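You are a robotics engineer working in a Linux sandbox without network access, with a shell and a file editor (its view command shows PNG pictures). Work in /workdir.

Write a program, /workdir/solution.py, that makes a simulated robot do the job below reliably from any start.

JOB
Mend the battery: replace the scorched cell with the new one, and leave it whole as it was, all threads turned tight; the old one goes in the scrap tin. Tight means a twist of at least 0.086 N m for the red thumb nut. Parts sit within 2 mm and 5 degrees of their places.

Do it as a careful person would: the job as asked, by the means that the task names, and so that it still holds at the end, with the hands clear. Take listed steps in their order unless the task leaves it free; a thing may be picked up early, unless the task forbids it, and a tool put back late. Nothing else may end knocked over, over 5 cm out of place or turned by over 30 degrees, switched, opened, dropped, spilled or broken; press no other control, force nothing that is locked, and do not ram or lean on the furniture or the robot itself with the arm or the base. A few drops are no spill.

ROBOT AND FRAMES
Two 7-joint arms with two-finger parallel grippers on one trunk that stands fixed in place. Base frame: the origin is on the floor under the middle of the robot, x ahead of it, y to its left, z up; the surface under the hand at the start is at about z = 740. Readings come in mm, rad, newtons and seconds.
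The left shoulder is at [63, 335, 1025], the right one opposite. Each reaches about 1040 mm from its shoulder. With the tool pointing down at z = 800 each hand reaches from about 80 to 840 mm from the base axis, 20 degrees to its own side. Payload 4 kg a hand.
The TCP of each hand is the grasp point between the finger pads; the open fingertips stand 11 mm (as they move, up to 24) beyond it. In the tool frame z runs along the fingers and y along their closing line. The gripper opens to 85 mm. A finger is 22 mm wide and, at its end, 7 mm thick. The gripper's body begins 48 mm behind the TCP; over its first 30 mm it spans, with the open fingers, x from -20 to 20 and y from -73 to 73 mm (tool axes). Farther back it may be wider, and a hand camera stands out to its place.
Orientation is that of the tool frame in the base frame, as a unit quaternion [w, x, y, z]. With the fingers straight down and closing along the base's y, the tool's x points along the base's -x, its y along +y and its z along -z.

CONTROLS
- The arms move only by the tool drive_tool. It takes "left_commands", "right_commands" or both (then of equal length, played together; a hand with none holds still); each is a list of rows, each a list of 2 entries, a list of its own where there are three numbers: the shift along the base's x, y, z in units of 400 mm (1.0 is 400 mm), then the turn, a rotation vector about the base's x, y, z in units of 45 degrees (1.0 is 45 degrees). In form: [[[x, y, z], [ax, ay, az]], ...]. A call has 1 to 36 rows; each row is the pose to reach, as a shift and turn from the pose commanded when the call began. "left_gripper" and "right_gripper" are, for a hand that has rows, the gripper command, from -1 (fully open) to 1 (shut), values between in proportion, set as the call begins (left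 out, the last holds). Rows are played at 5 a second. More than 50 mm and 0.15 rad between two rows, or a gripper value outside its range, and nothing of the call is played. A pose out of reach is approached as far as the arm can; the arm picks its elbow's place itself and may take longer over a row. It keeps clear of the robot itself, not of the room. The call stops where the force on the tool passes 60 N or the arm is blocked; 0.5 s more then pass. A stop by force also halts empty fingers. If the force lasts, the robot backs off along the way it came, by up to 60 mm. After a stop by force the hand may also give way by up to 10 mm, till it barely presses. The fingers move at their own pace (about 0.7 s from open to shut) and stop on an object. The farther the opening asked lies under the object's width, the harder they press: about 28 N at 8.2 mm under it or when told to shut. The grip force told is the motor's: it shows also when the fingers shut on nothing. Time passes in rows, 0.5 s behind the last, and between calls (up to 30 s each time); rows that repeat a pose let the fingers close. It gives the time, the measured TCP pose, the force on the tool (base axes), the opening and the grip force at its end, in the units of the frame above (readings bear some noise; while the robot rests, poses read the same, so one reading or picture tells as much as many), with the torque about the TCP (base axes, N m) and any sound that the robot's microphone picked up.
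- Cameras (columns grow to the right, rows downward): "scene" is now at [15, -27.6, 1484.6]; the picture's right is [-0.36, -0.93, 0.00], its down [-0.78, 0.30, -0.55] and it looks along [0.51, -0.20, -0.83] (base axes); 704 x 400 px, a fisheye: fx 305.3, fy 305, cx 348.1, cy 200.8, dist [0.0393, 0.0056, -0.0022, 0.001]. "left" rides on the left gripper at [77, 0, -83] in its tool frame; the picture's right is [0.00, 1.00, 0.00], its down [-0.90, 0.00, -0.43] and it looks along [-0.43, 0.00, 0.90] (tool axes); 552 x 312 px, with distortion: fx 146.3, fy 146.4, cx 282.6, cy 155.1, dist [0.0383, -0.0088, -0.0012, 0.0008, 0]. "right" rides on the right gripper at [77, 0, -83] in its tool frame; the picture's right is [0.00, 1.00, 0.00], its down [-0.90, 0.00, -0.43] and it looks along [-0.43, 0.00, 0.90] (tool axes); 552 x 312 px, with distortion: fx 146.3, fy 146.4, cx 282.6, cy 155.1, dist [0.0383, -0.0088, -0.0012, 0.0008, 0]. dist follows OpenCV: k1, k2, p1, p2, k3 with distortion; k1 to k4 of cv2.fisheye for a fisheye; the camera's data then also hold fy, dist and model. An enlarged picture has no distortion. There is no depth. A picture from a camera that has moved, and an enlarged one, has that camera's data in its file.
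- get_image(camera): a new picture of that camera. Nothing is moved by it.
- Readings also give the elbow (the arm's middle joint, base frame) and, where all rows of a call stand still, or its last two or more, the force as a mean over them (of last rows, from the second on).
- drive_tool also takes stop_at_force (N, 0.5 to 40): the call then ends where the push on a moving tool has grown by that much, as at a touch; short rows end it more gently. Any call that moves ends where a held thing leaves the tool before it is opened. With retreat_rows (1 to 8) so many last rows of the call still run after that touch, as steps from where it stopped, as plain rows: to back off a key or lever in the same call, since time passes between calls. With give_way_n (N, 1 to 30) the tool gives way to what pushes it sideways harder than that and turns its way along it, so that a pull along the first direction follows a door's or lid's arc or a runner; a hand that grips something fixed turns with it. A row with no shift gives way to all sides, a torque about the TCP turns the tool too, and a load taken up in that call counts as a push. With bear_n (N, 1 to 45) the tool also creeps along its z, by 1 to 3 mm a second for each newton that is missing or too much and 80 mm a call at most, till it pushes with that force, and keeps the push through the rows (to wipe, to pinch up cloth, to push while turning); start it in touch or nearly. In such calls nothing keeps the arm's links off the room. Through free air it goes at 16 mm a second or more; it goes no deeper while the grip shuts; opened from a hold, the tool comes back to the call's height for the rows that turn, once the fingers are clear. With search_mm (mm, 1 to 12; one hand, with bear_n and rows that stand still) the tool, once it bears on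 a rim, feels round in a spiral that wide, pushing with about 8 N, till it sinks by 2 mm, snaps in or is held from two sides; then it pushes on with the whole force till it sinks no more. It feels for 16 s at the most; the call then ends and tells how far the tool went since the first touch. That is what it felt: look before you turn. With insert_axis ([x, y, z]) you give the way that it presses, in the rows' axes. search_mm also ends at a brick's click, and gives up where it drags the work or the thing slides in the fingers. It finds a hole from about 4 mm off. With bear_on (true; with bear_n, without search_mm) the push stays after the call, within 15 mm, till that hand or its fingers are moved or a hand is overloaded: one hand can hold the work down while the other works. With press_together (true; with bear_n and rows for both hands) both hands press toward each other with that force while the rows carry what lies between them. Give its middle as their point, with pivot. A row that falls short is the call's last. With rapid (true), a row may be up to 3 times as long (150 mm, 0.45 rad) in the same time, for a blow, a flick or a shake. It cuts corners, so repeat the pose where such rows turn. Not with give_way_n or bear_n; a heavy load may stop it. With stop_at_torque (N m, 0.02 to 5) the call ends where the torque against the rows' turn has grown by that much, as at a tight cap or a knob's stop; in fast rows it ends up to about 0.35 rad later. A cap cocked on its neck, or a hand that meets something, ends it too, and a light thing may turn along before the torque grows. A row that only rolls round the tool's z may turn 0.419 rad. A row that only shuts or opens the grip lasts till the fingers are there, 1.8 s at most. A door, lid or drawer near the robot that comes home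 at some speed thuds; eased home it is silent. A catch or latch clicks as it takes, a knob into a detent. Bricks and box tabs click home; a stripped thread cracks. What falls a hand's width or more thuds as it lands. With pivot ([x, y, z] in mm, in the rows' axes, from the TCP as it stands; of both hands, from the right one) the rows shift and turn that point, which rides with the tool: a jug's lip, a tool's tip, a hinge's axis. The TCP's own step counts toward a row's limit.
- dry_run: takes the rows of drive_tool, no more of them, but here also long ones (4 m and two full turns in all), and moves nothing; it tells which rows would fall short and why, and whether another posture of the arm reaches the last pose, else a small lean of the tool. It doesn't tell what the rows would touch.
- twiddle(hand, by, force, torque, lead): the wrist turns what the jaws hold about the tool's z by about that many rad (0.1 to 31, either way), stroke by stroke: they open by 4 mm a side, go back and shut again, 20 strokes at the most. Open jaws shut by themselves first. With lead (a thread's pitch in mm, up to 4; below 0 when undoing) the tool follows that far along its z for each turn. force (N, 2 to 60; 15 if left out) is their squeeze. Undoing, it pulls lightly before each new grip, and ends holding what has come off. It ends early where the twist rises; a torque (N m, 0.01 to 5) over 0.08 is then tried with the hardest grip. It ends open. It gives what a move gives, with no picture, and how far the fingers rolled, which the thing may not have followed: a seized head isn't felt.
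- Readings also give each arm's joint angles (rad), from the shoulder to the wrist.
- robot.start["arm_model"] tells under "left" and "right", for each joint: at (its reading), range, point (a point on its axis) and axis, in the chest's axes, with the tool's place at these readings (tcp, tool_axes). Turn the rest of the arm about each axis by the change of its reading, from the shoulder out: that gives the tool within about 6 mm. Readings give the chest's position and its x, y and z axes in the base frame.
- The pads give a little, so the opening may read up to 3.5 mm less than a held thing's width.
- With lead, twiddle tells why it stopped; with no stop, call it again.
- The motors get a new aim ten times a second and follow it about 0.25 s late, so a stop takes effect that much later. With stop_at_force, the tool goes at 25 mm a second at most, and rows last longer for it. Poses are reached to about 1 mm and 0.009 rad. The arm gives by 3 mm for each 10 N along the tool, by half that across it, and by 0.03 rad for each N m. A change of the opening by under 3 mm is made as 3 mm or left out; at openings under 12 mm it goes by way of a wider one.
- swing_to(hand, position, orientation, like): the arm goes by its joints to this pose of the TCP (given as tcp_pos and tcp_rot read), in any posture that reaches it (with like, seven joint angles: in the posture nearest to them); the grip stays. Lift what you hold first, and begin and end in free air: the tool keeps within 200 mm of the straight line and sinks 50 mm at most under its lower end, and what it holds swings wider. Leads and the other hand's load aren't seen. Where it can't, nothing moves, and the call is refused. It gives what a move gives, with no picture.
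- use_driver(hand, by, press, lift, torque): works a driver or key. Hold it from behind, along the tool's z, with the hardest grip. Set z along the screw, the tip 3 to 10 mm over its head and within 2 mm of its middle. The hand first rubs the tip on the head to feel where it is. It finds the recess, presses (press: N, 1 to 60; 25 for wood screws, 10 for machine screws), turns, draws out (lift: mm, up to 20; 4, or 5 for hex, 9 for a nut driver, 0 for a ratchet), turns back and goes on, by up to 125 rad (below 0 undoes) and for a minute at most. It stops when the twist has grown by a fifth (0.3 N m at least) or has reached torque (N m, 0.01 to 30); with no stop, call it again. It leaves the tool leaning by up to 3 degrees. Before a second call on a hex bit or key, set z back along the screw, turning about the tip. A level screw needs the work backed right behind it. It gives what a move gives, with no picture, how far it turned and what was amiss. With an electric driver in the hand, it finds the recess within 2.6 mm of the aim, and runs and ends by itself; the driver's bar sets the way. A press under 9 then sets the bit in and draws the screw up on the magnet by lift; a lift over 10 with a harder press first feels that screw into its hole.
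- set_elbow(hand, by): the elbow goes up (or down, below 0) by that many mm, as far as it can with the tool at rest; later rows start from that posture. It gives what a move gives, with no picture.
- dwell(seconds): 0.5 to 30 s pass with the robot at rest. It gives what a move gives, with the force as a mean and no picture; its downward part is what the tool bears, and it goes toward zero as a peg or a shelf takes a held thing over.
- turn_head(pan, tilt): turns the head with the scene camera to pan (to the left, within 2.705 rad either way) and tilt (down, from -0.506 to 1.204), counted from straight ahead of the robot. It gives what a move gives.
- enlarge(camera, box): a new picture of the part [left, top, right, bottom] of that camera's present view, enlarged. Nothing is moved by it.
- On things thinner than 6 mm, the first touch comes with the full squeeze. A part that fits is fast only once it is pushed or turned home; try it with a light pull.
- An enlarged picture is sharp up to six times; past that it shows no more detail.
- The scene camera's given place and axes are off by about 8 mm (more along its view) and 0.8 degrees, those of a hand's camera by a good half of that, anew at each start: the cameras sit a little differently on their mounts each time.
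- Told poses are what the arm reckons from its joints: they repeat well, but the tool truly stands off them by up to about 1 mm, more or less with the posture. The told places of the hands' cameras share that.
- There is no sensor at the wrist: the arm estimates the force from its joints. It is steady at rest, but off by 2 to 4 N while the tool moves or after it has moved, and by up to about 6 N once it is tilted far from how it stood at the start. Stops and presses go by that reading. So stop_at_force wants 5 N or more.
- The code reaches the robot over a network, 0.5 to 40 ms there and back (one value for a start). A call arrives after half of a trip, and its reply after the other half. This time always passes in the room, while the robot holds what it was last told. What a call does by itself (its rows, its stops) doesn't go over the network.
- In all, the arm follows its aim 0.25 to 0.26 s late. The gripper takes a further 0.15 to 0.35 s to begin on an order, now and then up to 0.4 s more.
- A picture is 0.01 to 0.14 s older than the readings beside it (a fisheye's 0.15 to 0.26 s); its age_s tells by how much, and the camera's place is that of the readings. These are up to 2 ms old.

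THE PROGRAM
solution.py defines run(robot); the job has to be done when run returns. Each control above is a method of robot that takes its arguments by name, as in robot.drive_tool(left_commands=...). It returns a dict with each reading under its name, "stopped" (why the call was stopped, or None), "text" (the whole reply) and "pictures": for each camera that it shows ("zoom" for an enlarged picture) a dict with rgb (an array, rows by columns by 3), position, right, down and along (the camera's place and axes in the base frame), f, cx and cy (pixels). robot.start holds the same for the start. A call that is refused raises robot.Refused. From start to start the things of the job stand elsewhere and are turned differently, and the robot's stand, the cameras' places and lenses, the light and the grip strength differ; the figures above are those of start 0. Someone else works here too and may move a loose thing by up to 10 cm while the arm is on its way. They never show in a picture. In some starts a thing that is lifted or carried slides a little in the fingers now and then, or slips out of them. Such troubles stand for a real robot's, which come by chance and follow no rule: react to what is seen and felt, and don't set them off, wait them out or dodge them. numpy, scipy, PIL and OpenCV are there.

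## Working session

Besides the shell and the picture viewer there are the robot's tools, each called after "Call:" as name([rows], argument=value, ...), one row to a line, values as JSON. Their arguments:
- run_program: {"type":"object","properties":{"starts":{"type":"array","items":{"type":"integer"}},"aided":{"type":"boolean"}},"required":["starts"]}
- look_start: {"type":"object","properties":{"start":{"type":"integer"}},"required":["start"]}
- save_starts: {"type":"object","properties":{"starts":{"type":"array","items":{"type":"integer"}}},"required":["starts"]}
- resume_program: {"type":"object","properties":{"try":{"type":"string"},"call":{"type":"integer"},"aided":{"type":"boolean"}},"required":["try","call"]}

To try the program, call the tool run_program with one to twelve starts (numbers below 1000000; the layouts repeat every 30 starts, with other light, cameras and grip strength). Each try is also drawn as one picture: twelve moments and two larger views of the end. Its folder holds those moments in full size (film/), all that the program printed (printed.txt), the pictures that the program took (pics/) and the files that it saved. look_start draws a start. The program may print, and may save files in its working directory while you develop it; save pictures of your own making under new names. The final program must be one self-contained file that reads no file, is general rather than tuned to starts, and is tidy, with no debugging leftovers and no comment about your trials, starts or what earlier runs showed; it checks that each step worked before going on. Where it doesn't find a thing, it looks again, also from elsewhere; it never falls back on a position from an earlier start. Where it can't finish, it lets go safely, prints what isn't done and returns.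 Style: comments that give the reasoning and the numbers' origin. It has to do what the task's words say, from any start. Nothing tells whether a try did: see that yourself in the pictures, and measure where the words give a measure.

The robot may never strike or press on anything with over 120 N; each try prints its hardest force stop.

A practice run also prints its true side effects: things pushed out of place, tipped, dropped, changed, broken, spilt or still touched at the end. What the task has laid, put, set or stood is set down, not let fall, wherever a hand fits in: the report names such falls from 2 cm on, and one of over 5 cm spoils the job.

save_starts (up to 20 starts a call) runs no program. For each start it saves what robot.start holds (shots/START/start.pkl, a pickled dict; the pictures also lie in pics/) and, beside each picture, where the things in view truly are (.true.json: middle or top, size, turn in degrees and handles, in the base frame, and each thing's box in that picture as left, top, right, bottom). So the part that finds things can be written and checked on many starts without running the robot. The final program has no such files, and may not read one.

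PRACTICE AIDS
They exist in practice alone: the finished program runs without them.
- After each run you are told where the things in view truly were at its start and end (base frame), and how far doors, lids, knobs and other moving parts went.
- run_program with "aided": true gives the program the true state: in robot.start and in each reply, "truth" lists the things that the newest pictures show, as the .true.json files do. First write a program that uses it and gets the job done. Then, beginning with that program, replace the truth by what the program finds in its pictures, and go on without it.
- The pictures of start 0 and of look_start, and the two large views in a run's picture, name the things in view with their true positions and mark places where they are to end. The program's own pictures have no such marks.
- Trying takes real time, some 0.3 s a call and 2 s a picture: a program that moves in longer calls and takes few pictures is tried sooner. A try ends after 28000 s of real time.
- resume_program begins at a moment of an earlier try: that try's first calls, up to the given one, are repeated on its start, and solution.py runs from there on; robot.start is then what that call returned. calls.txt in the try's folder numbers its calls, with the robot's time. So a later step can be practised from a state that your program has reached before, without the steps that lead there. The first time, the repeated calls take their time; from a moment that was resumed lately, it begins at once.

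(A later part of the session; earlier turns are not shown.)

```bash
cd /workdir && cat src/f_steps.py
```

```text
# ---------------------------------------------------------------- the job

LEANING = (0.76, 0.82, -0.19, 1.68, 1.04, -0.38, -0.57)     # the left arm's posture at the case, elbow up
LEFT_SHOULDER = (63, 335, 1025)
RIM = (73.5, 40.5)  # the middle of the case's walls, from its centre
MISSES = ((0, 0), (0, 0), (1, 0), (-1, 0), (0, 1), (0, -1))         # offsets for a part that won't go over a stud
THREAD = 2200       # degrees from a tight nut to a free one: 4.9 of thread at a pitch of 0.8


class Job(Hands):
    """The steps of the repair. Each can be run again after a Trouble and goes on from what is."""

    def __init__(self, robot):
        super().__init__(robot)
        self.slot = None            # pose of the scorched cell in the case
        self.undone = dict.fromkeys(NUTS, 0)        # how far each nut is turned from tight
        self.bracing = None         # the left hand's way back, while it holds the case
        self.rest_joints = self.left.joints
        self.attempt = 0            # at the present step; later attempts try other ways

    def seat(self, part):
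        """Where a part belongs in the battery."""
        case = self.things[CASE]
        if part in CELLS:
            return case * self.slot
        if part in NUTS:
            height = LID_TOP_Z - BOARD_Z + PITCH * np.clip(self.undone[part], 0, THREAD) / 360
            return case * Pose.flat(STUDS[NUTS.index(part)], 0, height, 0)
        return case.raised((RIM_Z if part is LID else BAR_Z) - BOARD_Z)

    def begin(self):
        """Find the closed case, and learn from it how the camera truly sits on the hand."""
        self.left.go(LEFT_REST)
        self.rest_joints = self.left.joints
        self.right.go(hand_down(450, -450, 1020, self.right.pose.yaw))
        self.survey()
        for guess in self.bench.search(LID, RIM_Z, {})[:1 + self.attempt]:
            views = []
            for ahead, z, yaw in ((0, 930, 90), (0, 845, 180), (55, 845, 90), (-55, 845, 90), (0, 845, 0)):
                self.right.go(hand_down(guess.at[0] + ahead, guess.at[1], z, yaw))
                self.mind_elbow()
                views.append(self.look(guess(LID.points), 30))
                if len(views) == 1:
                    guess, quality = fit(LID, guess, views, FLAT, 14)
                    if quality < 0.2:
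                        break
            else:
                mount, lid, error = fit_mount(views, guess)
                if error < 0.3 and min(agreement(LID, lid, [view]) for view in views) > 0.4:
                    self.eye.mount = mount
                    self.things[CASE] = lid.raised(BOARD_Z - RIM_Z)
                    return
        raise Trouble("the closed case was not found")

    def take_stock(self):
        """Nothing is opened before all that the job needs is found, and known as in the way."""
        self.survey()
        self.find(TIN)
        self.find(NEW_CELL)

    # ------------------------------------------------ nuts

    def sweep(self, nut):
        """The range of the wrist for a stroke: up to a half turn, in which the camera stays clear."""
        heights = self.bench.heights({})
        clear = {angle for angle in range(-150, 161, 10)
                 if headroom(heights, wound(nut, LID_TOP_Z + NUTS[0].grip, angle), 30) > 0}
        for span in (180, 150, 120, 90, 60, 30):
            for low in sorted(clear, key=lambda angle: abs(angle + span / 2 + 20)):
                if clear.issuperset(range(low, low + span + 1, 10)):
                    return low, low + span
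        raise Trouble("there is no room to turn the nut")

    def saw_on_stud(self, part, pose):
        """Shift the case to where a nut or its stud was seen."""
        self.things[CASE] = self.things[CASE].shifted((pose.at - self.seat(part).at) * [1, 1, 0])

    def centre_on(self, part, angle, home):
        """Set the open fingers round a nut on its stud. Off its middle they drag the loose case a
        little with each stroke, so they are set a trifle toward where it stood at first (`home`)."""
        nut = self.seat(part)
        tool = wound(nut, nut.at[2] + part.grip, angle)
        if apart(tool, self.right.pose) > 4 or self.right.pose.at[2] > tool.at[2] + 4:
            self.reach_down(tool, 32)
        else:
            if self.right.opening < 28:
                self.right.fingers(32)
            if abs(self.right.turn_to(tool)) > 5:
                self.right.roll(self.right.turn_to(tool))
        nut, quality = fit(part, nut, [self.eye.look(nut(part.points), 8)], ROUND, 4)
        if quality < 0.4 or apart(nut, tool) > 5:
            raise Trouble(f"the {part.name} is not between the fingers")
        self.saw_on_stud(part, nut)
        self.right.move(wound(nut.shifted(np.clip(0.1 * (home.at - nut.at), -0.5, 0.5)), tool.at[2], angle))

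    def undo(self, part, degrees):
        """Undo a nut by strokes of the wrist, that far from tight. Ends with the fingers shut on it."""
        home = self.seat(part)
        low, high = self.sweep(home)
        while self.undone[part] < degrees:
            self.centre_on(part, low, home)
            self.right.fingers(12)
            if abs(self.right.opening - part.width) > 3:
                raise Trouble(f"the fingers did not close on the {part.name}")
            self.right.roll(high - low, PITCH * (high - low) / 360)
            self.undone[part] += high - low

    def thread_holds(self, part):
        """Lift the gripped nut by 7. If its thread holds, the lid comes along, and is set down again."""
        start, around = self.right.pose, self.seat(part)(box((-45, 45), (-45, 45), (0,)))
        lid, before = fit(LID, self.seat(LID), [self.look(around)], FLAT, 4)
        self.right.move(start.raised(7), stride=1.5)
        holds = agreement(LID, lid, [self.look(around)]) < 0.6 * before
        if holds:
            self.right.feel(start)
        return holds

    def unscrew(self, part):
        """Turn a nut off its stud and lift it."""
        nut = self.inspect(part, self.seat(part))
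        if not nut:
            raise Trouble(f"the {part.name} is not on its stud")
        self.saw_on_stud(part, nut)
        for _ in range(8):
            self.undo(part, max(THREAD, self.undone[part]) + 100)
            self.grip(part, self.seat(part), part.width)
            if not self.thread_holds(part):
                self.fitted.discard(part)
                return self.rise()
            self.let_go()
        raise Trouble(f"the {part.name} does not come off")

    def start_nut(self, part):
        """Set a nut on its stud and catch the thread; it is let go only once that holds."""
        self.pick_up(part)
        for miss in MISSES:
            self.find(CASE)
            self.undone[part] = THREAD
            low, high = self.sweep(self.seat(part))
            self.travel(wound(self.seat(part), SAFE_Z, high))
            self.check_grasp()
            # The lid has play on the studs, so the stud itself is the mark.
            stud = Pose.flat(*self.seat(part).at[:2], STUD_Z, 0)
            stud, quality = fit(STUD, stud, [self.look(stud(STUD.points), 8)], ROUND, 3)
            if quality > 0.5:
                self.saw_on_stud(part, stud)
            nut = Pose.flat(*self.seat(part).at + [*miss, 0], (self.right.pose * self.grasp).yaw)
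            if abs(self.lower(nut, approach=4)) < 3.5:
                self.right.roll(low - high, -1.0)
                if self.thread_holds(part):
                    self.undone[part] -= high - low
                    self.let_go()
                    self.fitted.add(part)
                    return
        raise Trouble(f"the {part.name} does not catch its thread")

    def screw_on(self, part):
        if part in self.fitted:
            self.find(CASE)
        else:
            self.start_nut(part)
        self.tighten(part)

    def tighten(self, part):
        """Twiddle till the twist holds twice. 0.13 and 0.16 N m are well over the 0.086 asked for,
        and under the 0.2 at which the loose case would turn along."""
        home = self.seat(part)
        low, high = self.sweep(home)
        tight = False
        for _ in range(int(self.undone[part] / (high - low)) + 6):
            self.centre_on(part, high, home)
            self.right.call("twiddle", by=0.3 if tight else float(np.radians(high - low - 5)),
                            lead=PITCH, torque=0.16 if tight else 0.13)
            if "rose to the torque" not in self.right.stopped:
                tight = False
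                self.undone[part] -= high - low
            elif tight:
                return self.rise()
            else:
                tight, self.undone[part] = True, 0
        raise Trouble(f"the {part.name} does not get tight")

    # ------------------------------------------------ lid and bar

    def take_off(self, part):
        """Take a nut, the lid or the bar off the case and park it on the board."""
        if part not in self.fitted | self.astray:
            return
        self.survey()
        self.find(CASE)
        place = self.parking(part)
        if part in self.astray:
            self.pick_up(part)
        elif part in NUTS:
            self.unscrew(part)
        else:
            self.pick(part, self.seat(part))
        self.put_down(place)

    def put_on(self, part):
        """Lower the bar or the lid over the studs; only with both in their holes does it get down."""
        if part in self.fitted:
            return
        self.pick_up(part)
        for miss in MISSES:
            self.find(CASE)
            seat = self.seat(part)
            self.travel(part.hand(seat))
            self.check_grasp()
            # With one hole over its stud it would tip, and be too high by half the stud.
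            stud = STUD_Z - seat.at[2]
            if abs(self.lower(seat * Pose.flat(*miss, 0, 0), approach=stud + 3)) < stud / 3:
                self.let_go()
                self.fitted.add(part)
                return self.rise()
        raise Trouble(f"the {part.name} does not go over the studs")

    # ------------------------------------------------ cells

    def find_slot(self):
        """The scorched cell is the one that is not blue; the new one has to lie the same way round."""
        case, view = self.find(CASE), self.close_views[0]
        slots = [Pose.flat(along, 0, CELL_Z - BOARD_Z, 90) for along in SLOTS]
        blue = [colours(view.along_top(case * slot, -18, 18))["blue"].mean() for slot in slots]
        if np.sum(np.array(blue) > 0.4) != len(SLOTS) - 1:
            raise Trouble("it is not plain which cell is scorched")
        self.slot = case.inverse() * view.red_end_first(case * slots[np.argmin(blue)])

    def holds(self):
        """Poses and openings for the left hand, best first. A fingertip lies on each of two rims at
        the case's left end, across it or across a corner; the hand leans far out, to leave the
        room above to the right hand."""
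        case, heights = self.things[CASE], self.bench.heights({})
        along = min(-42, self.slot.at[0] - 22)
        holds = []
        for skew in (-60, -45, -30, -12, 12, 30, 45, 60):
            sine, cosine, side = abs(np.sin(np.radians(skew))), np.cos(np.radians(skew)), np.sign(skew)
            chord = min(2 * RIM[1] / cosine, (RIM[0] + along) / sine)
            middle = case([along - sine * chord / 2, side * (cosine * chord / 2 - RIM[1]), RIM_Z - BOARD_Z])
            opening, heading = chord - 4.4, case.yaw + 180 + skew       # the pads' middles over the rims
            for lean in (55, 65, 45):
                axes = hand_down(0, 0, 0, heading).axes @ about([0, 1, 0], lean)
                tool = Pose(middle + axes @ [11, 0, 2 - tip_reach(opening)], axes)
                # The wrist is 310 behind the TCP and reaches 735 from the shoulder; with the elbow
                # up, the hand can come from headings up to 130.
                stretch = np.linalg.norm(tool([0, 0, -310]) - LEFT_SHOULDER)
                cost = abs(heading - 105) + abs(skew) / 2 + abs(lean - 55) + 3 * max(heading - 125, 0)
                cost += 3 * max(stretch - 700, 0) - 10 * min(headroom(heights, tool, opening) - 5, 0)
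                holds.append((cost, len(holds), tool, opening))
        return [hold[2:] for hold in sorted(holds)]

    def brace(self):
        """The clips hold a cell harder than the case weighs, so the left hand bears on the case."""
        for tool, opening in self.holds()[self.attempt:]:
            try:
                self.left.swing(tool.shifted(40 * UP - 60 * tool.axes[:, 2]), like=LEANING)
                break
            except self.left.robot.Refused:
                continue
        else:
            raise Trouble("the left hand cannot get to the case")
        self.bracing = self.left.pose
        self.left.go(tool.raised(12), opening)
        if self.left.feel(tool.raised(-12)) or abs(self.left.pose.at[2] - tool.at[2] - 1) > 4:
            raise Trouble("the left hand did not find the case's rim")
        self.left.move(self.left.pose.raised(-8))       # the arm gives, and so bears on with about 9 N

    def unbrace(self):
        if self.bracing:
            self.left.move(self.left.pose.raised(24))
            self.left.move(self.bracing.raised(30))
            self.left.swing(LEFT_REST, like=self.rest_joints)
            self.bracing = None

    def pull_out(self, part, high=0.0):
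        """Take a cell out of the slot, where it lies that much too high."""
        self.travel(Pose([*self.seat(part).at[:2], SAFE_Z + 25], self.cell_hand().axes), 27)
        self.brace()
        case, quality = fit(CASE, self.things[CASE], [self.look(self.things[CASE](CASE.points), 10)], FLAT, 8)
        if quality > 0.5:
            self.things[CASE] = case
        self.pick(part, self.seat(part).raised(high), self.cell_hand().raised(high))
        self.unbrace()

    def lies_in_tin(self):
        """Whether the scorched cell's red cap shows inside the tin."""
        tin = self.find(TIN)
        rgb, seen = from_above(self.close_views, BOARD_Z + 15)
        inside = seen & (outside_by(GRID, tin, TIN.size - 8) == 0)
        return np.sum(colours(rgb)["red"] & inside) * CELL_MM ** 2 > 40      # the cap shows 10 by 18

    def scrap_old_cell(self):
        if OLD_CELL in self.fitted:
            self.find(TIN)
            self.find_slot()
            self.pull_out(OLD_CELL)
        elif self.lies_in_tin():
            return
        else:
            self.pick_up(OLD_CELL, self.attempt - 1)
        tin, heights = self.find(TIN), self.bench.heights({})
        place = max((tin * Pose.flat(0, 0, 4 - OLD_CELL.foot, turn) for turn in (0, 180)),      # its floor is 4 up
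                    key=lambda pose: 10 * min(headroom(heights, pose * self.grasp.inverse(), 27), 0)
                    - abs(wind(pose * self.grasp.inverse())) / 100)
        if self.lower(place, approach=8) > 15:      # on the rim it would be 18; less is a slide in the fingers
            raise Trouble("the scorched cell did not get to the tin's floor")
        self.let_go()
        self.things[OLD_CELL] = place
        if not self.lies_in_tin():
            raise Trouble("the scorched cell is not in the tin")

    def cell_hand(self):
        """The tool at the slot, the way round that suits the wrist."""
        return min((OLD_CELL.hand(self.seat(OLD_CELL) * turn) for turn in (Pose.flat(0, 0, 0, 0), HALF_TURN)),
                   key=lambda tool: abs(wind(tool)))

    def fit_new_cell(self):
        if NEW_CELL not in self.fitted:
            self.survey()
            self.pick_up(NEW_CELL, self.attempt)
            if abs(self.grasp.axes[0, 0]) < 0.9 or abs(self.grasp.at[0]) > 8 \
                    or abs(wind(self.seat(NEW_CELL) * self.grasp.inverse())) > 150:
                self.put_down(self.parking(NEW_CELL, self.grasp))       # this grip would not do in the case
                self.pick_up(NEW_CELL)
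            self.travel(self.seat(NEW_CELL) * self.grasp.inverse())
            self.find(CASE)
            # The clips snap at 10 N. On the case's wall it would be 27 too high; less may be a slide.
            if not -4 < self.lower(self.seat(NEW_CELL), approach=22, guard=22) < 15:
                raise Trouble("the new cell does not go into its clips")
            self.let_go()
            self.fitted.add(NEW_CELL)
        high = self.press_home()
        if abs(high) > 2.5:
            self.fitted.discard(NEW_CELL)
            if high > 0:
                self.find(CASE)
                self.pull_out(NEW_CELL, high)
            raise Trouble("the new cell does not sit in its clips")

    def press_home(self):
        """Press on the new cell at both clips with the shut fingertips; gives how much too high it is."""
        self.rise()
        heights = []
        for along in (-14, 14, -14):        # the first place again, for a cell that rocks
            tool = self.cell_hand().shifted(along * self.seat(NEW_CELL).axes[:, 0])
            tool.at[2] = CELL_Z + NEW_CELL.top + tip_reach(0)
            self.right.go(tool.raised(25), 0)
            self.right.feel(tool.raised(-14), guard=18)
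            heights.append(self.right.pose.at[2] - tool.at[2])
            self.right.go(tool.raised(25))
        return max(heights[1:], key=abs)

    # ------------------------------------------------ when a step goes wrong, and the end

    def free_hands(self):
        """Set down what is held, or note where it fell, and take both hands off the work."""
        if self.held and not self.right.holds:
            pose = self.right.pose * self.grasp
            self.things[self.held] = Pose.flat(*pose.at[:2], self.bench.ground(pose) - self.held.foot, pose.yaw)
            self.astray.add(self.held)
            self.held = self.grasp = None
        if self.held in self.fitted:
            self.let_go()
        if not self.held and self.right.pose.at[2] < SAFE_Z - 3:
            self.right.fingers(max(self.right.opening, 27))
        self.rise()
        self.unbrace()
        if self.held:
            self.put_down(self.parking(self.held, self.grasp))

    def finish(self):
        self.travel(hand_down(*self.bench.board.at[:2], 1020, 90), 85)

    def steps(self):
        return ([("find the battery", self.begin), ("find the tin and the new cell", self.take_stock)]
                + [(f"take off the {part.name}", partial(self.take_off, part)) for part in (*NUTS, LID, BAR)]
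                + [("put the scorched cell in the tin", self.scrap_old_cell), ("fit the new cell", self.fit_new_cell)]
                + [(f"put on the {part.name}", partial(self.put_on, part)) for part in (BAR, LID)]
                + [(f"screw on the {part.name}", partial(self.screw_on, part)) for part in NUTS]
                + [("take the hands clear", self.finish)])


def run(robot):
    job = Job(robot)
    steps = job.steps()
    for number, (name, step) in enumerate(steps):
        for job.attempt in range(ATTEMPTS + 1):
            try:
                if job.attempt:
                    job.free_hands()
                if job.attempt < ATTEMPTS:
                    step()
                    break
            except (Trouble, robot.Refused) as trouble:
                print(f"{name}: {trouble}")
        else:
            print("Not done:", "; ".join(name for name, _ in steps[number:]))
            return
    print("The battery is mended.")
```

```bash
cd /workdir && cat src/b_see.py; cat dev/build.py dev/wrap.py dev/tr.sh dev/ed.py; ls; ls tries 2>/dev/null | tail -5
```

```text
# ---------------------------------------------------------------- seeing

def colours(rgb):
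    """Colour classes of pixels. Differences are taken per unit of brightness, so shade does not
    matter; each bound lies between what the parts and their surroundings give in any light."""
    r, g, b = rgb[..., 0], rgb[..., 1], rgb[..., 2]
    total = r + g + b + 30
    green = g - np.maximum(r, b) > 0.015 * total
    blue = (b - r > 0.05 * total) & (g > r) & ~green
    warm = r - g > 0.14 * total
    red = (r - g > 0.25 * total) & (g - b < 0.22 * (r - b))
    grey = ~(green | blue | warm)
    white = grey & (total > 330)
    return dict(green=green, blue=blue, warm=warm, red=red, grey=grey, white=white,
                cell=blue | red, burnt=warm | (grey & (total < 230)), labelled=warm | white)


class Part:
    """A part: the convex body that the camera sees, its colour class, and whether it is lighter
    (shade 1) or darker (-1) than other things of that class. `grip` is the height of the TCP over
    its origin, `width` its width between the fingers, `room` the rectangles it needs to be parked."""

    def __init__(self, name, points, colour, shade=0, top=0.0, foot=0.0, grip=0.0, width=0.0, room=()):
        self.name, self.points, self.colour, self.shade = name, points, colour, shade
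        self.top, self.foot, self.grip, self.width, self.room = top, foot, grip, width, room
        self.size = np.ptp(points, axis=0)
        self.middle = (points.max(0) + points.min(0)) / 2

    def hand(self, pose):
        """The tool's pose for the usual grip: x along the part's x, fingers closing along its y."""
        return pose * Pose([0, 0, self.grip], np.diag([1.0, -1.0, -1.0]))


# Origins lie in the middle of the underside; a cell's is its centre, with x toward the red + end.
# The grip heights keep the fingertips (24.3 beyond the TCP) 1.5 to 3.7 over what the part rests on.
ROD = prism(18.4, 18.4, 63.5, 9.2)[:, [2, 0, 1]] - [31.75, 0, 0]        # a cell without its 1.5 long + pole
KNURL = prism(21.7, 21.7, 7.8, 10.85) + [0, 0, 4]       # the nut's disc stands on a 4 high collar
SHANK = np.vstack([prism(3.2, 3.2, 0, 1.6),             # what shines of a stud: its flat tip (the origin)
                   prism(5.1, 5.1, 3.8, 2.55) - [0, 0, 7.3]])       # and the thread down to the lid
BOARD = Part("board", prism(300, 360, 0), "green")
CASE = Part("case", prism(150, 84, 33), "labelled", top=44)      # orange, with a white label
STUD = Part("stud", SHANK, "grey", shade=1)
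TIN = Part("scrap tin", prism(100, 60, 22, 8), "grey", top=22)
LID = Part("lid", prism(150, 84, 4), "grey", shade=-1, top=28, grip=32, width=14, room=[(150, 84)])
BAR = Part("clamp bar", prism(138, 14, 8), "white", shade=1, top=8, grip=26, width=14, room=[(138, 14), (24, 42)])
NUTS = [Part(name, KNURL, "warm", top=12, grip=25.8, width=21.5, room=[(30, 48)])
        for name in ("left nut", "right nut")]
NEW_CELL, OLD_CELL = CELLS = [Part(name, ROD, colour, top=9, foot=-9, grip=19, width=18.3, room=[(95, 42)])
                              for name, colour in (("new cell", "cell"), ("scorched cell", "burnt"))]


class View:
    """An undistorted picture of the hand camera, with the tool's pose at the time."""

    def __init__(self, picture, tool, opening, mount):
        self.rgb = cv2.GaussianBlur(picture["rgb"].astype(np.float32), (0, 0), 0.8)
        self.told = Pose(picture["position"], np.array([picture[k] for k in ("right", "down", "along")]).T)
        self.f, self.centre = picture["f"], np.array([picture["cx"], picture["cy"]])
        self.tool, self.opening = tool, opening
        self.hiding = []            # point sets of bodies that stand in front, such as a held part
        self.remount(mount)

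    def remount(self, mount):
        """Correct the camera's told pose by its error on the mount (shift and turn, tool axes)."""
        axes = self.tool.axes
        self.camera = Pose(self.told.at + axes @ mount[:3], turned(axes @ mount[3:]) @ self.told.axes)

    def project(self, points):
        seen = (points - self.camera.at) @ self.camera.axes
        return seen[..., :2] / np.maximum(seen[..., 2:], 1.0) * self.f + self.centre

    def depth(self, points):
        return (points - self.camera.at) @ self.camera.axes[:, 2]

    def open_part(self, margin):
        """Mask of the pixels that neither the gripper nor a held part covers."""
        mask = np.ones(self.rgb.shape[:2], np.float32)
        body = box((-40, 20 + margin), (-75, 75), (-70, -46 + margin))
        for block in [self.tool(b) for b in finger_blocks(self.opening, margin) + [body]] + self.hiding:
            cv2.fillConvexPoly(mask, cv2.convexHull(self.project(block).round().astype(np.int32)), 0)
        return mask

    def sample(self, image, pixels):
        pixels = pixels.astype(np.float32)
        return cv2.remap(image, pixels[..., 0], pixels[..., 1], cv2.INTER_LINEAR, borderValue=0)

    def along_top(self, cell, start, end):
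        """Colours on a strip along the top of a cell, between two places on its axis."""
        strip = box(np.linspace(start, end, 12), (-4, -2, 0, 2, 4), (8,))
        return self.sample(self.rgb, self.project(cell(strip))[None])[0]

    def red_end_first(self, cell):
        """The cell's pose, turned so that x points to its red cap, the last 10 of the + end."""
        back, front = (self.along_top(cell, end - 3, end + 3) for end in (-27.5, 27.5))
        redness = [np.median((rgb[:, 0] - rgb[:, 1]) / (rgb.sum(1) + 30)) for rgb in (back, front)]
        return cell if redness[1] > redness[0] else cell * HALF_TURN


def outline(view, points):
    """Points on the outline of a convex body, about 120 in all, with their outward directions."""
    pixels = view.project(points)
    order = cv2.convexHull(pixels.astype(np.float32), returnPoints=False)[:, 0]
    ahead = np.roll(order, -1)
    sides = pixels[ahead] - pixels[order]
    lengths = np.linalg.norm(sides, axis=1)
    ends = np.cumsum(lengths)
    way = (np.arange(120) + 0.5) / 120 * ends[-1]
    side = np.searchsorted(ends, way)
    back = ((ends[side] - way) / lengths[side])[:, None]
    on_body = points[ahead[side]] * (1 - back) + points[order[side]] * back
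    normals = sides[side][:, ::-1] * [1, -1] / lengths[side][:, None]
    normals *= np.sign(np.sum(normals * (view.project(on_body) - pixels.mean(0)), axis=1))[:, None]
    return on_body, normals


def find_edges(view, part, pose, span, margin):
    """Look across the part's expected outline, `span` to either side, for the steepest step from
    its colour to another. Gives the outline points that have one (part frame), their outward
    directions, the pixels found, and how many outline points were in plain view."""
    points, normals = outline(view, pose(part.points))
    pixels = view.project(points)
    half = int(np.clip(span * view.f / np.median(view.depth(points)), 2, 60)) + 3
    steps = np.arange(-half, half + 1)
    lines = pixels[:, None] + steps[None, :, None] * normals[:, None]
    rgb = view.sample(view.rgb, lines)
    free = view.sample(view.open_part(margin), lines) > 0.99
    inside = colours(rgb)[part.colour]
    light = np.log(rgb.sum(2) + 30)
    leaves = inside[:, :-4] & (~inside[:, 4:] | (part.shade * (light[:, :-4] - light[:, 4:]) > 0.3))
    slope = np.linalg.norm(rgb[:, 2:] - rgb[:, :-2], axis=2)[:, 1:-1]
    plain = free[:, :-4] & free[:, 4:]
    peak = (slope >= np.roll(slope, 1, 1)) & (slope >= np.roll(slope, -1, 1))
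    score = (slope * (peak & plain & leaves))[:, 1:-1]
    best = score.argmax(1) + 1
    row = np.arange(len(points))
    left, top, right = slope[row, best - 1], slope[row, best], slope[row, best + 1]
    offset = steps[best + 2] + (left - right) / np.minimum(2 * (left - 2 * top + right), -1e-6)
    visible = plain[:, half - 2]
    found = visible & (score.max(1) > 6)        # grain alone gives steps of 2 to 4 grey levels
    return (pose.inverse()(points[found]), normals[found],
            (pixels + offset[:, None] * normals)[found], visible.sum())


def misfit(view, pose, edges):
    """Distances in mm between the posed outline and the edges found."""
    local, normals, pixels, _ = edges
    points = pose(local)
    return np.sum((view.project(points) - pixels) * normals, axis=1) * view.depth(points) / view.f


def nudged(pose, step):
    return pose * Pose(step[:3], turned(np.radians(step[3:])))


# How far a pose may stray from its first guess: along and about the part's x, y, z (0: not at all).
FLAT = (30, 30, 0, 0, 0, 30)
ROUND = (30, 30, 0, 0, 0, 0)
LYING = (30, 30, 10, 0, 10, 30)
SLID = (0, 1, 10, 0, 0, 0)
GRIPPED = (10, 1, 10, 0, 10, 1)     # flat pads leave it free to slide and swing between them


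def matches(part, pose, view):
    """The points of the part's outline (part frame) that lie on an edge, and how many are in view."""
    edges = find_edges(view, part, pose, 1.2, 1.5)
    return edges[0][np.abs(misfit(view, pose, edges)) < 0.4 + 0.7 * view.depth(pose.at) / view.f], edges[3]


def agreement(part, pose, views):
    """The share of the part's visible outline that lies on an edge in the views."""
    found = [matches(part, pose, view) for view in views]
    return sum(len(hits) for hits, _ in found) / max(sum(count for _, count in found), 30 * len(views))


def end_shows(part, pose, view):
    """Whether an end of the part is where the pose has it: its sides alone agree all along its length."""
    return np.sum(np.abs(matches(part, pose, view)[0][:, 0]) > part.size[0] / 2 - 2.5) >= 4


def fit(part, guess, views, slack, span):
    """Move a pose until the part's outline lies on the edges in the views, looking for them first
    within `span` and then ever closer. Gives the pose and its agreement."""
    slack = np.array(slack, float)
    free = slack > 0
    step = np.zeros(6)
    for width in [span, span] + [w for w in (5.0, 2.5, 1.2) if w < span] + [1.2]:
        edges = [find_edges(v, part, nudged(guess, step), width, 1.5) for v in views]

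        def residuals(values):
            step[free] = values
            pose = nudged(guess, step)
            # The guess weighs as much as one edge point that is good to 0.5 mm.
            return np.concatenate([misfit(v, pose, e) for v, e in zip(views, edges)]
                                  + [0.5 * values / slack[free]])

        step[free] = least_squares(residuals, step[free], loss="cauchy", f_scale=width / 4, max_nfev=12).x
    pose = nudged(guess, step)
    return pose, agreement(part, pose, views)


def fit_mount(views, lid):
    """The camera's error on its mount, from views of the closed case taken with the hand turned,
    shifted and raised: only the true mount lets one lid and its two nuts explain them all."""
    def bodies(values):
        pose = nudged(lid, [values[6], values[7], 0, 0, 0, values[8]])
        return [(LID, pose)] + [(NUTS[i], pose * Pose.flat(*values[9 + 2 * i:11 + 2 * i] + [stud, 0], 4, 0))
                                for i, stud in enumerate(STUDS)]

    def mount(values):
        return np.r_[values[:3], np.radians(values[3:6])]

    def errors(values):
        for view in views:
            view.remount(mount(values))
        return np.concatenate([misfit(view, pose, e) * (1 if part is LID else 0.5)
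                               for view, found in zip(views, edges) for (part, pose), e in zip(bodies(values), found)])

    def residuals(values):
        # Cauchy's loss for the edges alone; the mount is told to be off by some 5 mm and 0.5 degrees.
        error, scale = errors(values), width / 4
        return np.r_[np.sign(error) * scale * np.sqrt(np.log1p((error / scale) ** 2)),
                     values * 0.5 / ([5] * 3 + [0.5] * 3 + [30] * 3 + [1] * 4)]

    values = np.zeros(13)
    for width in (14.0, 9.0, 5.0, 2.5, 1.2):
        edges = [[find_edges(v, part, pose, width, 1 + width / 2) for part, pose in bodies(values)] for v in views]
        values = least_squares(residuals, values, max_nfev=15).x
        error = np.median(np.abs(errors(values)))
    return mount(values), bodies(values)[0][1], error
import sys, glob, pickle
# build.py [clean | dev [until] | resume RUN STEP [count]]
src=''.join(open(f).read().rstrip('\n')+'\n\n' for f in sorted(glob.glob('/workdir/src/*.py'))).rstrip('\n')+'\n'
mode=sys.argv[1]
if mode!='clean':
    res,until=None,99
    if mode=='dev' and len(sys.argv)>2: until=int(sys.argv[2])
    if mode=='resume':
        res=pickle.load(open(f'/workdir/runs/{sys.argv[2]}/state{sys.argv[3]}.pkl','rb')); print('call',res['call'])
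        if len(sys.argv)>4: until=int(sys.argv[4])
    src+=f'\nRESUME={res!r}\nUNTIL={until}\n'+open('/workdir/dev/wrap.py').read()
open('/workdir/solution.py','w').write(src); compile(src,'s','exec')

# ================================================================ development logging only
import pickle as _pk, time as _time, traceback as _tb
np.set_printoptions(precision=1, suppress=True, linewidth=200)
_LOG = open('log.txt', 'w', buffering=1)
def _log(*a): print(*a, file=_LOG)
_S = dict(n=RESUME['call'] if RESUME else 0, truth={}, fits=[], t=0, seen={})
_ALL = {p.name: p for p in (BOARD, CASE, STUD, TIN, LID, BAR, *NUTS, *CELLS)}
_TRUE = {'case': 'battery case', 'lid': 'battery case lid', 'clamp bar': 'white clamp bar', 'scrap tin': 'scrap tin', 'new cell': 'cell',
         'scorched cell': 'scorched cell', 'left nut': 'red thumb nut', 'right nut': 'red thumb nut', 'board': 'green kit board'}
def _P(p): return '%.1f %.1f %.1f y%.1f t%.1f' % (*p.at, p.yaw, p.tilt)
class _Proxy:
    def __init__(s, r): s._r = r; s.start = r.start; s.Refused = r.Refused
    def __getattr__(s, name):
        def call(**kw):
            _S['n'] += 1
            try: r = getattr(s._r, name)(**kw)
            except s.Refused as e:
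                _log('!!!! REFUSED', _S['n'], name, e); _S['n'] -= 1; raise
            if r.get('truth'):
                _S['truth'] = [t for t in r['truth'] if 'centre' in t and t['name'] in _TRUE.values()]
                _log('     T', '; '.join('%s %d %d %d y%d t%d' % (t['name'].split()[-1] if t['name'] != 'scorched cell' else 'old', *t['centre'], t['yaw'], t['tilt']) for t in _S['truth'] if 'board' not in t['name']))
            if 'right_tcp_pos' in r:
                h = kw.get('hand') or ('left' if 'left_commands' in kw else 'right')
                p = Pose(r[h + '_tcp_pos'], Rotation.from_quat(np.roll(r[h + '_tcp_rot'], -1)).as_matrix())
                extra = [l[:110] for l in r['text'].split('\n') if not l.startswith(('left_', 'right_', 'chest', 'head', 'time', 'right joints', 'left joints', 'stopped'))]
                _S['t'] = r['time']
                _log('%4d' % _S['n'], '%.0fs' % r['time'], h[0], name[:5], _P(p), 'w%.1f' % r[h + '_grip_width'], 'F', np.array(r[h + '_wrist_force']), 'j7 %.0f' % np.degrees(r[h + '_joint angles'][6]),
                     'ey %.0f' % r[h + '_elbow'][1], 'g%s' % kw['stop_at_force'] if 'stop_at_force' in kw else '', ('STOP ' + r['stopped'].replace('the force on the tool changed by as much as was asked', 'force')[:100]) if r['stopped'] else '', extra or '')
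            return r
        return call
_look0 = Eye.look
def _look(self, *a, **k):
    v = _look0(self, *a, **k); v.call = _S['n']; v.mount0 = self.mount; return v
Eye.look = _look
_fit0 = fit
def fit(part, guess, views, slack, span):
    pose, q = _fit0(part, guess, views, slack, span)
    d = guess.inverse() * pose
    _log('     fit', part.name, [v.call for v in views], _P(pose), 'd', d.at, 'q%.2f' % q)
    _S['fits'].append(dict(part=part.name, guess=(guess.at, guess.axes), pose=(pose.at, pose.axes), q=q, slack=slack, span=span,
                           views=[(v.call, v.tool.at, v.tool.axes, v.opening, v.mount0, v.hiding) for v in views]))
    return pose, q
_fm0 = fit_mount
def fit_mount(views, lid):
    m, l, e = _fm0(views, lid); _log('     mount', m[:3], np.degrees(m[3:]), _P(l), 'err %.2f' % e, ['%.2f' % agreement(LID, l, [v]) for v in views]); return m, l, e
def _trace(cls, name):
    f = getattr(cls, name)
    def g(self, *a, **k):
        _log('  >', name, *[x.name if isinstance(x, Part) else _P(x) if isinstance(x, Pose) else x for x in a])
        try: r = f(self, *a, **k)
        except Trouble as e:
            if not hasattr(e, 'told'): e.told = 1; _log('!!!! TROUBLE', _S['n'], name, e)
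            raise
        if r is not None: _log('  <', name, _P(r) if isinstance(r, Pose) else r)
        if name == 'lower': _log('     off', (self.right.pose * self.grasp).at - a[0].at)
        if name == 'check_grasp': _log('     grasp', self.grasp.at, np.degrees(Rotation.from_matrix(self.grasp.axes @ np.diag([1, -1, -1.])).as_rotvec()))
        return r
    setattr(cls, name, g)
for _n in 'survey find check_grasp pick lower parking put_down'.split(): _trace(Hands, _n)
for _n in 'undo unscrew thread_holds start_nut tighten find_slot brace unbrace lies_in_tin free_hands press_home'.split(): _trace(Job, _n)
_steps0 = Job.steps
def _steps(self):
    out = []
    for i, (name, step) in enumerate(_steps0(self)):
        def g(i=i, name=name, step=step):
            attempt = self.attempt
            _log('====', i, name, 'attempt', attempt, 'call', _S['n'], 't', _S['t'])
            if not attempt:
                L = lambda p: (p.at.tolist(), p.axes.tolist())
                _pk.dump(dict(step=i, call=_S['n'], things={p.name: L(q) for p, q in self.things.items()}, fitted=[p.name for p in self.fitted],
                              slot=self.slot and L(self.slot), mount=self.eye.mount.tolist()), open('state%d.pkl' % i, 'wb'))
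            try: step()
            except Trouble as e:
                if not hasattr(e, 'told'): _log('!!!! TROUBLE', _S['n'], name, e)
                raise
            finally: _pk.dump(_S['fits'], open('fits.pkl', 'wb'))
        out.append((name, g))
    if RESUME:
        self.things = {_ALL[n]: Pose(*q) for n, q in RESUME['things'].items()}; self.fitted = {_ALL[n] for n in RESUME['fitted']}
        self.slot = RESUME['slot'] and Pose(*RESUME['slot']); self.eye.mount = np.array(RESUME['mount']); self.survey()
        out = out[RESUME['step']:]
    return out[:UNTIL]
Job.steps = _steps
_run0 = run
def run(robot):
    try: _run0(_Proxy(robot))
    except Exception:
        _log(_tb.format_exc()); raise
#!/bin/bash
# tr.sh run n-th-trouble before after   (T=regex keeps those truth entries)
f=/tmp/log_$1.txt
python3 - "$1" "$T" > $f <<'P'
import sys,re
last=None
for l in open(f'/workdir/runs/{sys.argv[1]}/log.txt'):
    l=l.rstrip()
    if l.startswith('     T '):
        if not sys.argv[2]: continue
        e='; '.join(x for x in l[7:].split('; ') if re.match(sys.argv[2],x))
        if e and e!=last: print('     T',e)
        last=e; continue
    l=re.sub(r'stopped in row \d+ \(\w+ hand\): ','',l); l=re.sub(r'; the commanded pose[^\[]*','',l); l=re.sub(r'\["left joints allow.*','',l); l=l.replace(' drive ',' ')
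    print(re.sub(r' +',' ',l))
P
if [[ "$2" =~ ^[0-9]+$ ]]; then l=$(grep -n '!!!!' $f | sed -n "${2}p" | cut -d: -f1); else l=$(grep -n -- "$2" $f | sed -n "${N:-1}p" | cut -d: -f1); fi
sed -n "$((l>${3:-12}?l-${3:-12}:1)),$((l+${4:-0}))p" $f | cut -c1-${W:-150}
A,B,C,D,E,F,W='src/a_head.py','src/b_see.py','src/c_map.py','src/d_arm.py','src/e_job.py','src/f_steps.py','dev/wrap.py'
def sub(f,a,b,n=1):
    s=open(f).read(); assert s.count(a)>=1,(f,a); assert n==0 or s.count(a)==n,(f,a,s.count(a)); open(f,'w').write(s.replace(a,b))
def span(f,a,b,new):
    s=open(f).read(); i=s.index(a); j=s.index(b,i) if b else len(s); open(f,'w').write(s[:i]+new+s[j:])
dev
pics
runs
shots
solution.py
src
start0
v
```

```bash
cd /workdir && ls runs | tail -20; for d in runs/026*; do echo $d; cat $d/printed.txt 2>/dev/null | head -20; done
```

```text
022_start14
022_start23
022_start3
022_start32
022_start9
023_start23
024_start10
025_start10
026_start0
026_start12
026_start15
026_start16
026_start17
026_start19
026_start20
026_start21
026_start33
026_start43
026_start44
026_start53
runs/026_start0
The battery is mended.
runs/026_start12
The battery is mended.
runs/026_start15
fit the new cell: something is in the fingers' way
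The battery is mended.
runs/026_start16
put on the lid: something is in the fingers' way
The battery is mended.
runs/026_start17
screw on the right nut: it slipped out of the fingers
screw on the right nut: the right hand did not arrive: out of reach
screw on the right nut: the right hand did not arrive: out of reach
screw on the right nut: the right hand did not arrive: out of reach
screw on the right nut: the right hand did not arrive: out of reach
Not done: screw on the right nut; take the hands clear
runs/026_start19
The battery is mended.
runs/026_start20
fit the new cell: it slipped out of the fingers
screw on the left nut: the fingers did not close on the left nut
The battery is mended.
runs/026_start21
The battery is mended.
runs/026_start33
The battery is mended.
runs/026_start43
The battery is mended.
runs/026_start44
The battery is mended.
runs/026_start53
take off the lid: it slipped out of the fingers
take off the lid: the right hand did not arrive: out of reach
take off the lid: the right hand did not arrive: out of reach
take off the lid: the right hand did not arrive: stopped in row 2 (right hand): the force on the tool passed its limit at 63 N (the readings are from after the stop); the commanded pose is now the measured one
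take off the lid: the right hand did not arrive: out of reach
Not done: take off the lid; take off the clamp bar; put the scorched cell in the tin; fit the new cell; put on the clamp bar; put on the lid; screw on the left nut; screw on the right nut; take the hands clear
```

```bash
cd /workdir && T='cell|new' dev/tr.sh 026_start15 1 22 8; echo ------; T='lid' dev/tr.sh 026_start16 1 22 12
```

```text
 fit scrap tin [313] 529.4 -506.2 750.0 y-153.2 t0.0 d [-0.1 0.6 0. ] q0.71
 < find 529.4 -506.2 750.0 y-153.2 t0.0
 < lies_in_tin True
==== 7 fit the new cell attempt 0 call 313 t 525.8
 > survey
 314 528s r 417.1 -362.8 1020.5 y90.2 t0.3 w85.0 F [0.4 1.9 1.1] j7 -79 ey -310
     T cell 379 -496 765 y-79 t0; cell 515 -367 759 y148 t11; cell 392 -567 765 y-79 t0
 316 530s r 416.7 -503.9 1020.1 y90.0 t0.3 w85.0 F [ 2.7 0. -0.9] j7 -53 ey -331
 fit board [315, 317] 456.4 -462.8 750.0 y-9.8 t0.0 d [-1.6 0.8 0. ] q0.59
 > find new cell
 318 532s r 512.0 -366.4 855.1 y58.3 t0.1 w40.2 F [ 0.9 1.1 -2.6] j7 -92 ey -254
     T cell 515 -367 759 y148 t11
 fit new cell [319] 514.4 -367.3 760.2 y-121.7 t0.1 d [-1. 1.4 0. ] q0.82
 320 534s r 573.3 -404.3 856.6 y58.4 t0.2 w40.2 F [0.8 0.8 1. ] j7 -91 ey -275
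 fit new cell [319, 321] 514.9 -366.6 759.0 y-121.6 t0.1 d [-0.9 0.1 -1.2] q0.82
 < find 514.5 -367.2 759.0 y-121.6 t0.1
 > pick new cell 514.5 -367.2 759.0 y-121.6 t0.1 514.5 -367.3 778.0 y58.4 t0.1 18.3
 322 535s r 513.4 -366.9 855.7 y58.4 t0.1 w27.3 F [0.3 0. 0. ] j7 -93 ey -254
     T cell 477 -335 759 y73 t56
 323 538s r 515.3 -368.6 789.3 y58.4 t0.0 w27.3 F [-0.5 -1.4 4.7] j7 -88 ey -258 g9.0
     T cell 477 -335 759 y74 t55
 324 540s r 515.4 -368.9 788.9 y58.3 t0.1 w27.3 F [-0.7 -1.2 2. ] j7 -88 ey -259 g9.0 STOP force
!!!! TROUBLE 324 pick something is in the fingers' way
 > free_hands
     T cell 478 -334 759 y74 t53
 325 540s r 515.1 -368.0 789.5 y58.3 t0.2 w27.3 F [ 0.4 -1.3 1.7] j7 -88 ey -258
     T cell 477 -335 759 y74 t56
 326 542s r 515.4 -367.8 855.2 y58.3 t0.2 w27.3 F [1.7 0.7 0.5] j7 -92 ey -255
 > unbrace
==== 7 fit the new cell attempt 1 call 326 t 541.6
 > survey
------
 grasp [ 0.4 0. 26.1] [-0.1 0.1 0. ]
 > lower 359.1 -556.1 775.0 y-81.4 t0.0
 355 612s r 359.3 -555.3 856.7 y98.6 t0.2 w14.1 F [ 0.3 1.6 -0.6] j7 -49 ey -453
 356 614s r 359.0 -555.8 828.8 y98.6 t0.2 w14.1 F [-1. 1.6 -0.4] j7 -49 ey -467 g9.0
 357 615s r 358.9 -556.1 826.1 y98.6 t0.2 w14.1 F [0. 0.6 0.2] j7 -50 ey -466 g9.0
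 358 616s r 358.8 -556.1 823.2 y99.1 t0.2 w14.1 F [-0.6 -0.9 0.5] j7 -49 ey -470 g9.0
 359 620s r 359.2 -555.4 801.0 y98.5 t0.2 w14.1 F [-0.1 1. 0.8] j7 -49 ey -480 g9.0 STOP force
 360 621s r 359.2 -555.4 800.9 y98.5 t0.2 w14.1 F [0. 0.6 0.9] j7 -49 ey -479 g9.0 STOP force
 < lower -0.20027420197038737
 off [ 0.2 0.4 -0.2]
 361 623s r 359.2 -555.3 800.9 y98.5 t0.3 w23.3 F [ 0. 0. -0.3] j7 -50 ey -477
 362 624s r 359.5 -555.4 856.5 y98.5 t0.3 w23.3 F [ 0.5 0.6 -0.5] j7 -48 ey -449
==== 9 put on the lid attempt 0 call 362 t 623.7
 > find lid
 363 627s r 337.7 -424.2 855.9 y8.4 t0.3 w84.7 F [ 0.5 0.7 -2.3] j7 -144 ey -347
 fit lid [364] 338.0 -425.2 750.0 y-171.8 t0.0 d [-0. 0.8 0. ] q0.80
 < find 338.0 -425.2 750.0 y-171.8 t0.0
 > pick lid 338.0 -425.2 750.0 y-171.8 t0.0
 365 628s r 337.4 -425.2 855.5 y7.9 t0.3 w27.4 F [ 0.5 1.8 -2. ] j7 -144 ey -348
     T lid 354 -399 764 y-171 t0
 366 631s r 338.8 -425.2 802.0 y7.8 t0.3 w27.4 F [-0.1 0.4 1.2] j7 -137 ey -367 g9.0 STOP force
 367 632s r 338.7 -425.3 802.1 y8.3 t0.3 w27.4 F [0.4 0.9 0.3] j7 -137 ey -366 g9.0 STOP force
!!!! TROUBLE 367 pick something is in the fingers' way
 > free_hands
 368 633s r 338.7 -425.2 802.1 y8.3 t0.4 w27.4 F [0.1 0.6 0. ] j7 -137 ey -366
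 369 634s r 338.2 -425.0 856.0 y8.3 t0.5 w27.4 F [-0.5 1.1 -2.6] j7 -142 ey -345
 > unbrace
==== 9 put on the lid attempt 1 call 369 t 633.9
 > find lid
 370 635s r 337.8 -425.3 856.1 y8.4 t0.4 w85.1 F [ 0.2 0.3 -1.9] j7 -142 ey -344
 fit lid [371] 360.4 -436.6 750.0 y-171.3 t0.0 d [-20.6 14.5 0. ] q0.28
 372 636s r 360.7 -437.1 855.5 y8.7 t0.2 w85.1 F [ 0.7 -1.5 -0.8] j7 -140 ey -349
 fit lid [373] 360.3 -436.7 750.0 y-171.4 t0.0 d [0.1 0. 0. ] q0.36
 374 638s r 360.8 -436.8 855.6 y8.7 t0.1 w85.1 F [ 1.2 -1.4 -1.1] j7 -140 ey -349
 fit lid [375] 360.5 -436.9 750.0 y-171.4 t0.0 d [-0.1 0.2 0. ] q0.36
```

```bash
cd /workdir && T='cell|new' dev/tr.sh 026_start20 1 14 14; echo ------; T='nut' dev/tr.sh 026_start20 2 16 12
```

```text
 > find new cell
 327 563s r 510.1 -334.1 855.5 y-92.3 t0.1 w40.2 F [ 0.5 -0.1 3.7] j7 59 ey -459
     T cell 426 -374 765 y-93 t0; cell 510 -334 759 y-2 t11
 fit new cell [328] 509.4 -333.4 759.0 y87.9 t0.0 d [0.3 0.7 0. ] q0.84
 329 564s r 440.1 -331.0 856.7 y-92.4 t0.0 w40.2 F [-0.5 0.6 1.8] j7 57 ey -452
 fit new cell [328, 330] 509.5 -333.3 759.5 y88.0 t0.1 d [ 0.1 -0. 0.5] q0.82
 < find 509.5 -332.5 759.5 y88.0 t0.1
 > pick new cell 509.5 -332.5 759.5 y88.0 t0.1 509.5 -332.6 780.2 y-92.0 t0.1 18.3
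 331 566s r 509.8 -332.2 855.7 y-91.8 t0.3 w26.9 F [ 0.3 -0.1 1.7] j7 59 ey -461
 332 569s r 508.7 -332.9 790.3 y-92.3 t0.3 w26.9 F [ 1. -0.3 0.6] j7 55 ey -459 g9.0
 333 571s r 509.9 -332.9 780.0 y-91.9 t0.2 w26.9 F [-0.5 0.6 0.9] j7 54 ey -459 g9.0
 334 572s r 509.9 -332.9 780.0 y-91.9 t0.2 w17.9 F [-0.5 0.5 1. ] j7 54 ey -459
     T cell 426 -374 765 y-93 t0; cell 507 -333 759 y-2 t21
 335 574s r 509.8 -332.8 796.4 y-91.8 t0.2 w0.0 F [-0.7 0.3 1.3] j7 56 ey -460 STOP the held thing left the tool
!!!! TROUBLE 335 pick it slipped out of the fingers
 > free_hands
 336 576s r 509.8 -332.9 796.4 y-91.9 t0.2 w26.9 F [-0.8 0.3 1.1] j7 56 ey -460
 337 577s r 510.2 -332.6 856.4 y-91.9 t0.2 w26.9 F [ 1.7 -0.8 1.7] j7 60 ey -459
 > unbrace
==== 7 fit the new cell attempt 1 call 337 t 576.6
 > survey
 338 582s r 437.8 -350.4 1005.7 y105.5 t0.1 w85.0 F [1. 0.3 1. ] j7 -74 ey -353
 339 583s r 431.1 -352.3 1019.4 y90.2 t0.1 w85.0 F [1.1 0.5 0.2] j7 -88 ey -348
     T cell 426 -374 765 y-93 t0; cell 507 -333 759 y-2 t21; cell 423 -446 765 y-93 t0
 341 584s r 430.4 -492.0 1020.0 y90.2 t0.2 w85.0 F [ 0.6 -0.3 2.5] j7 -66 ey -378
 fit board [340, 342] 471.0 -450.8 750.0 y-1.3 t0.0 d [ 1.1 -0.9 0. ] q0.78
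 > find new cell
 343 589s r 503.6 -346.3 870.7 y-107.2 t0.4 w39.8 F [-0.1 0. 1.5] j7 51 ey -445
 344 590s r 510.6 -332.6 856.1 y-92.1 t0.3 w39.8 F [-1.6 -0.3 0.5] j7 62 ey -451
------
 off [ 0.3 0.5 -0.4]
 437 749s r 420.4 -411.0 815.0 y87.4 t0.2 w22.6 F [2.5 0. 0.8] j7 -71 ey -356
 438 750s r 420.9 -410.9 855.8 y87.4 t0.0 w22.6 F [ 0.9 -0.6 0.5] j7 -72 ey -348
==== 10 screw on the left nut attempt 0 call 438 t 749.9
 > start_nut left nut
 > find left nut
 439 752s r 511.7 -405.5 856.3 y144.7 t0.3 w40.2 F [ 0.8 -0.8 0.6] j7 -28 ey -383
 fit left nut [440] 512.3 -407.0 750.0 y-35.2 t0.0 d [ 0.4 -0.9 0. ] q0.53
 < find 512.3 -407.0 750.0 y-35.2 t0.0
 > pick left nut 512.3 -407.0 750.0 y-35.2 t0.0
 441 754s r 512.5 -407.3 855.6 y144.8 t0.2 w34.7 F [-0.4 0.4 1.8] j7 -28 ey -383
     T nut 497 -499 756 y145 t0; nut 414 -514 756 y98 t0
 442 757s r 511.6 -407.0 785.9 y144.8 t0.4 w34.7 F [ 0.9 -0.4 2.6] j7 -28 ey -390 g9.0
 443 759s r 512.6 -407.2 775.7 y144.7 t0.1 w34.7 F [0.1 0.8 0.5] j7 -28 ey -391 g9.0
 444 761s r 512.6 -407.2 775.6 y144.7 t0.1 w0.0 F [0.1 1. 0.6] j7 -28 ey -391
 445 762s r 512.6 -407.2 775.7 y144.7 t0.1 w30.0 F [0.1 1. 0.7] j7 -28 ey -391
!!!! TROUBLE 445 pick the fingers did not close on the left nut
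 > free_hands
 446 763s r 512.6 -407.2 775.7 y144.7 t0.1 w30.0 F [0.1 1. 0.6] j7 -28 ey -391
 447 764s r 512.7 -406.4 856.3 y144.7 t0.0 w30.0 F [0.8 0. 0.8] j7 -28 ey -381
 > unbrace
==== 10 screw on the left nut attempt 1 call 447 t 764.1
 > start_nut left nut
 > find left nut
 448 766s r 512.7 -407.7 856.3 y144.7 t0.0 w40.2 F [-1.2 1. 0.2] j7 -27 ey -382
 fit left nut [449] 512.3 -407.0 750.0 y-35.2 t0.0 d [0. 0. 0.] q0.00
 > survey
 450 768s r 510.4 -351.2 1020.1 y90.0 t0.2 w84.6 F [ 0.1 -1.4 0.8] j7 -84 ey -327
 452 769s r 511.1 -490.8 1019.5 y90.2 t0.1 w84.6 F [ 1.2 0. -0.4] j7 -65 ey -371
```

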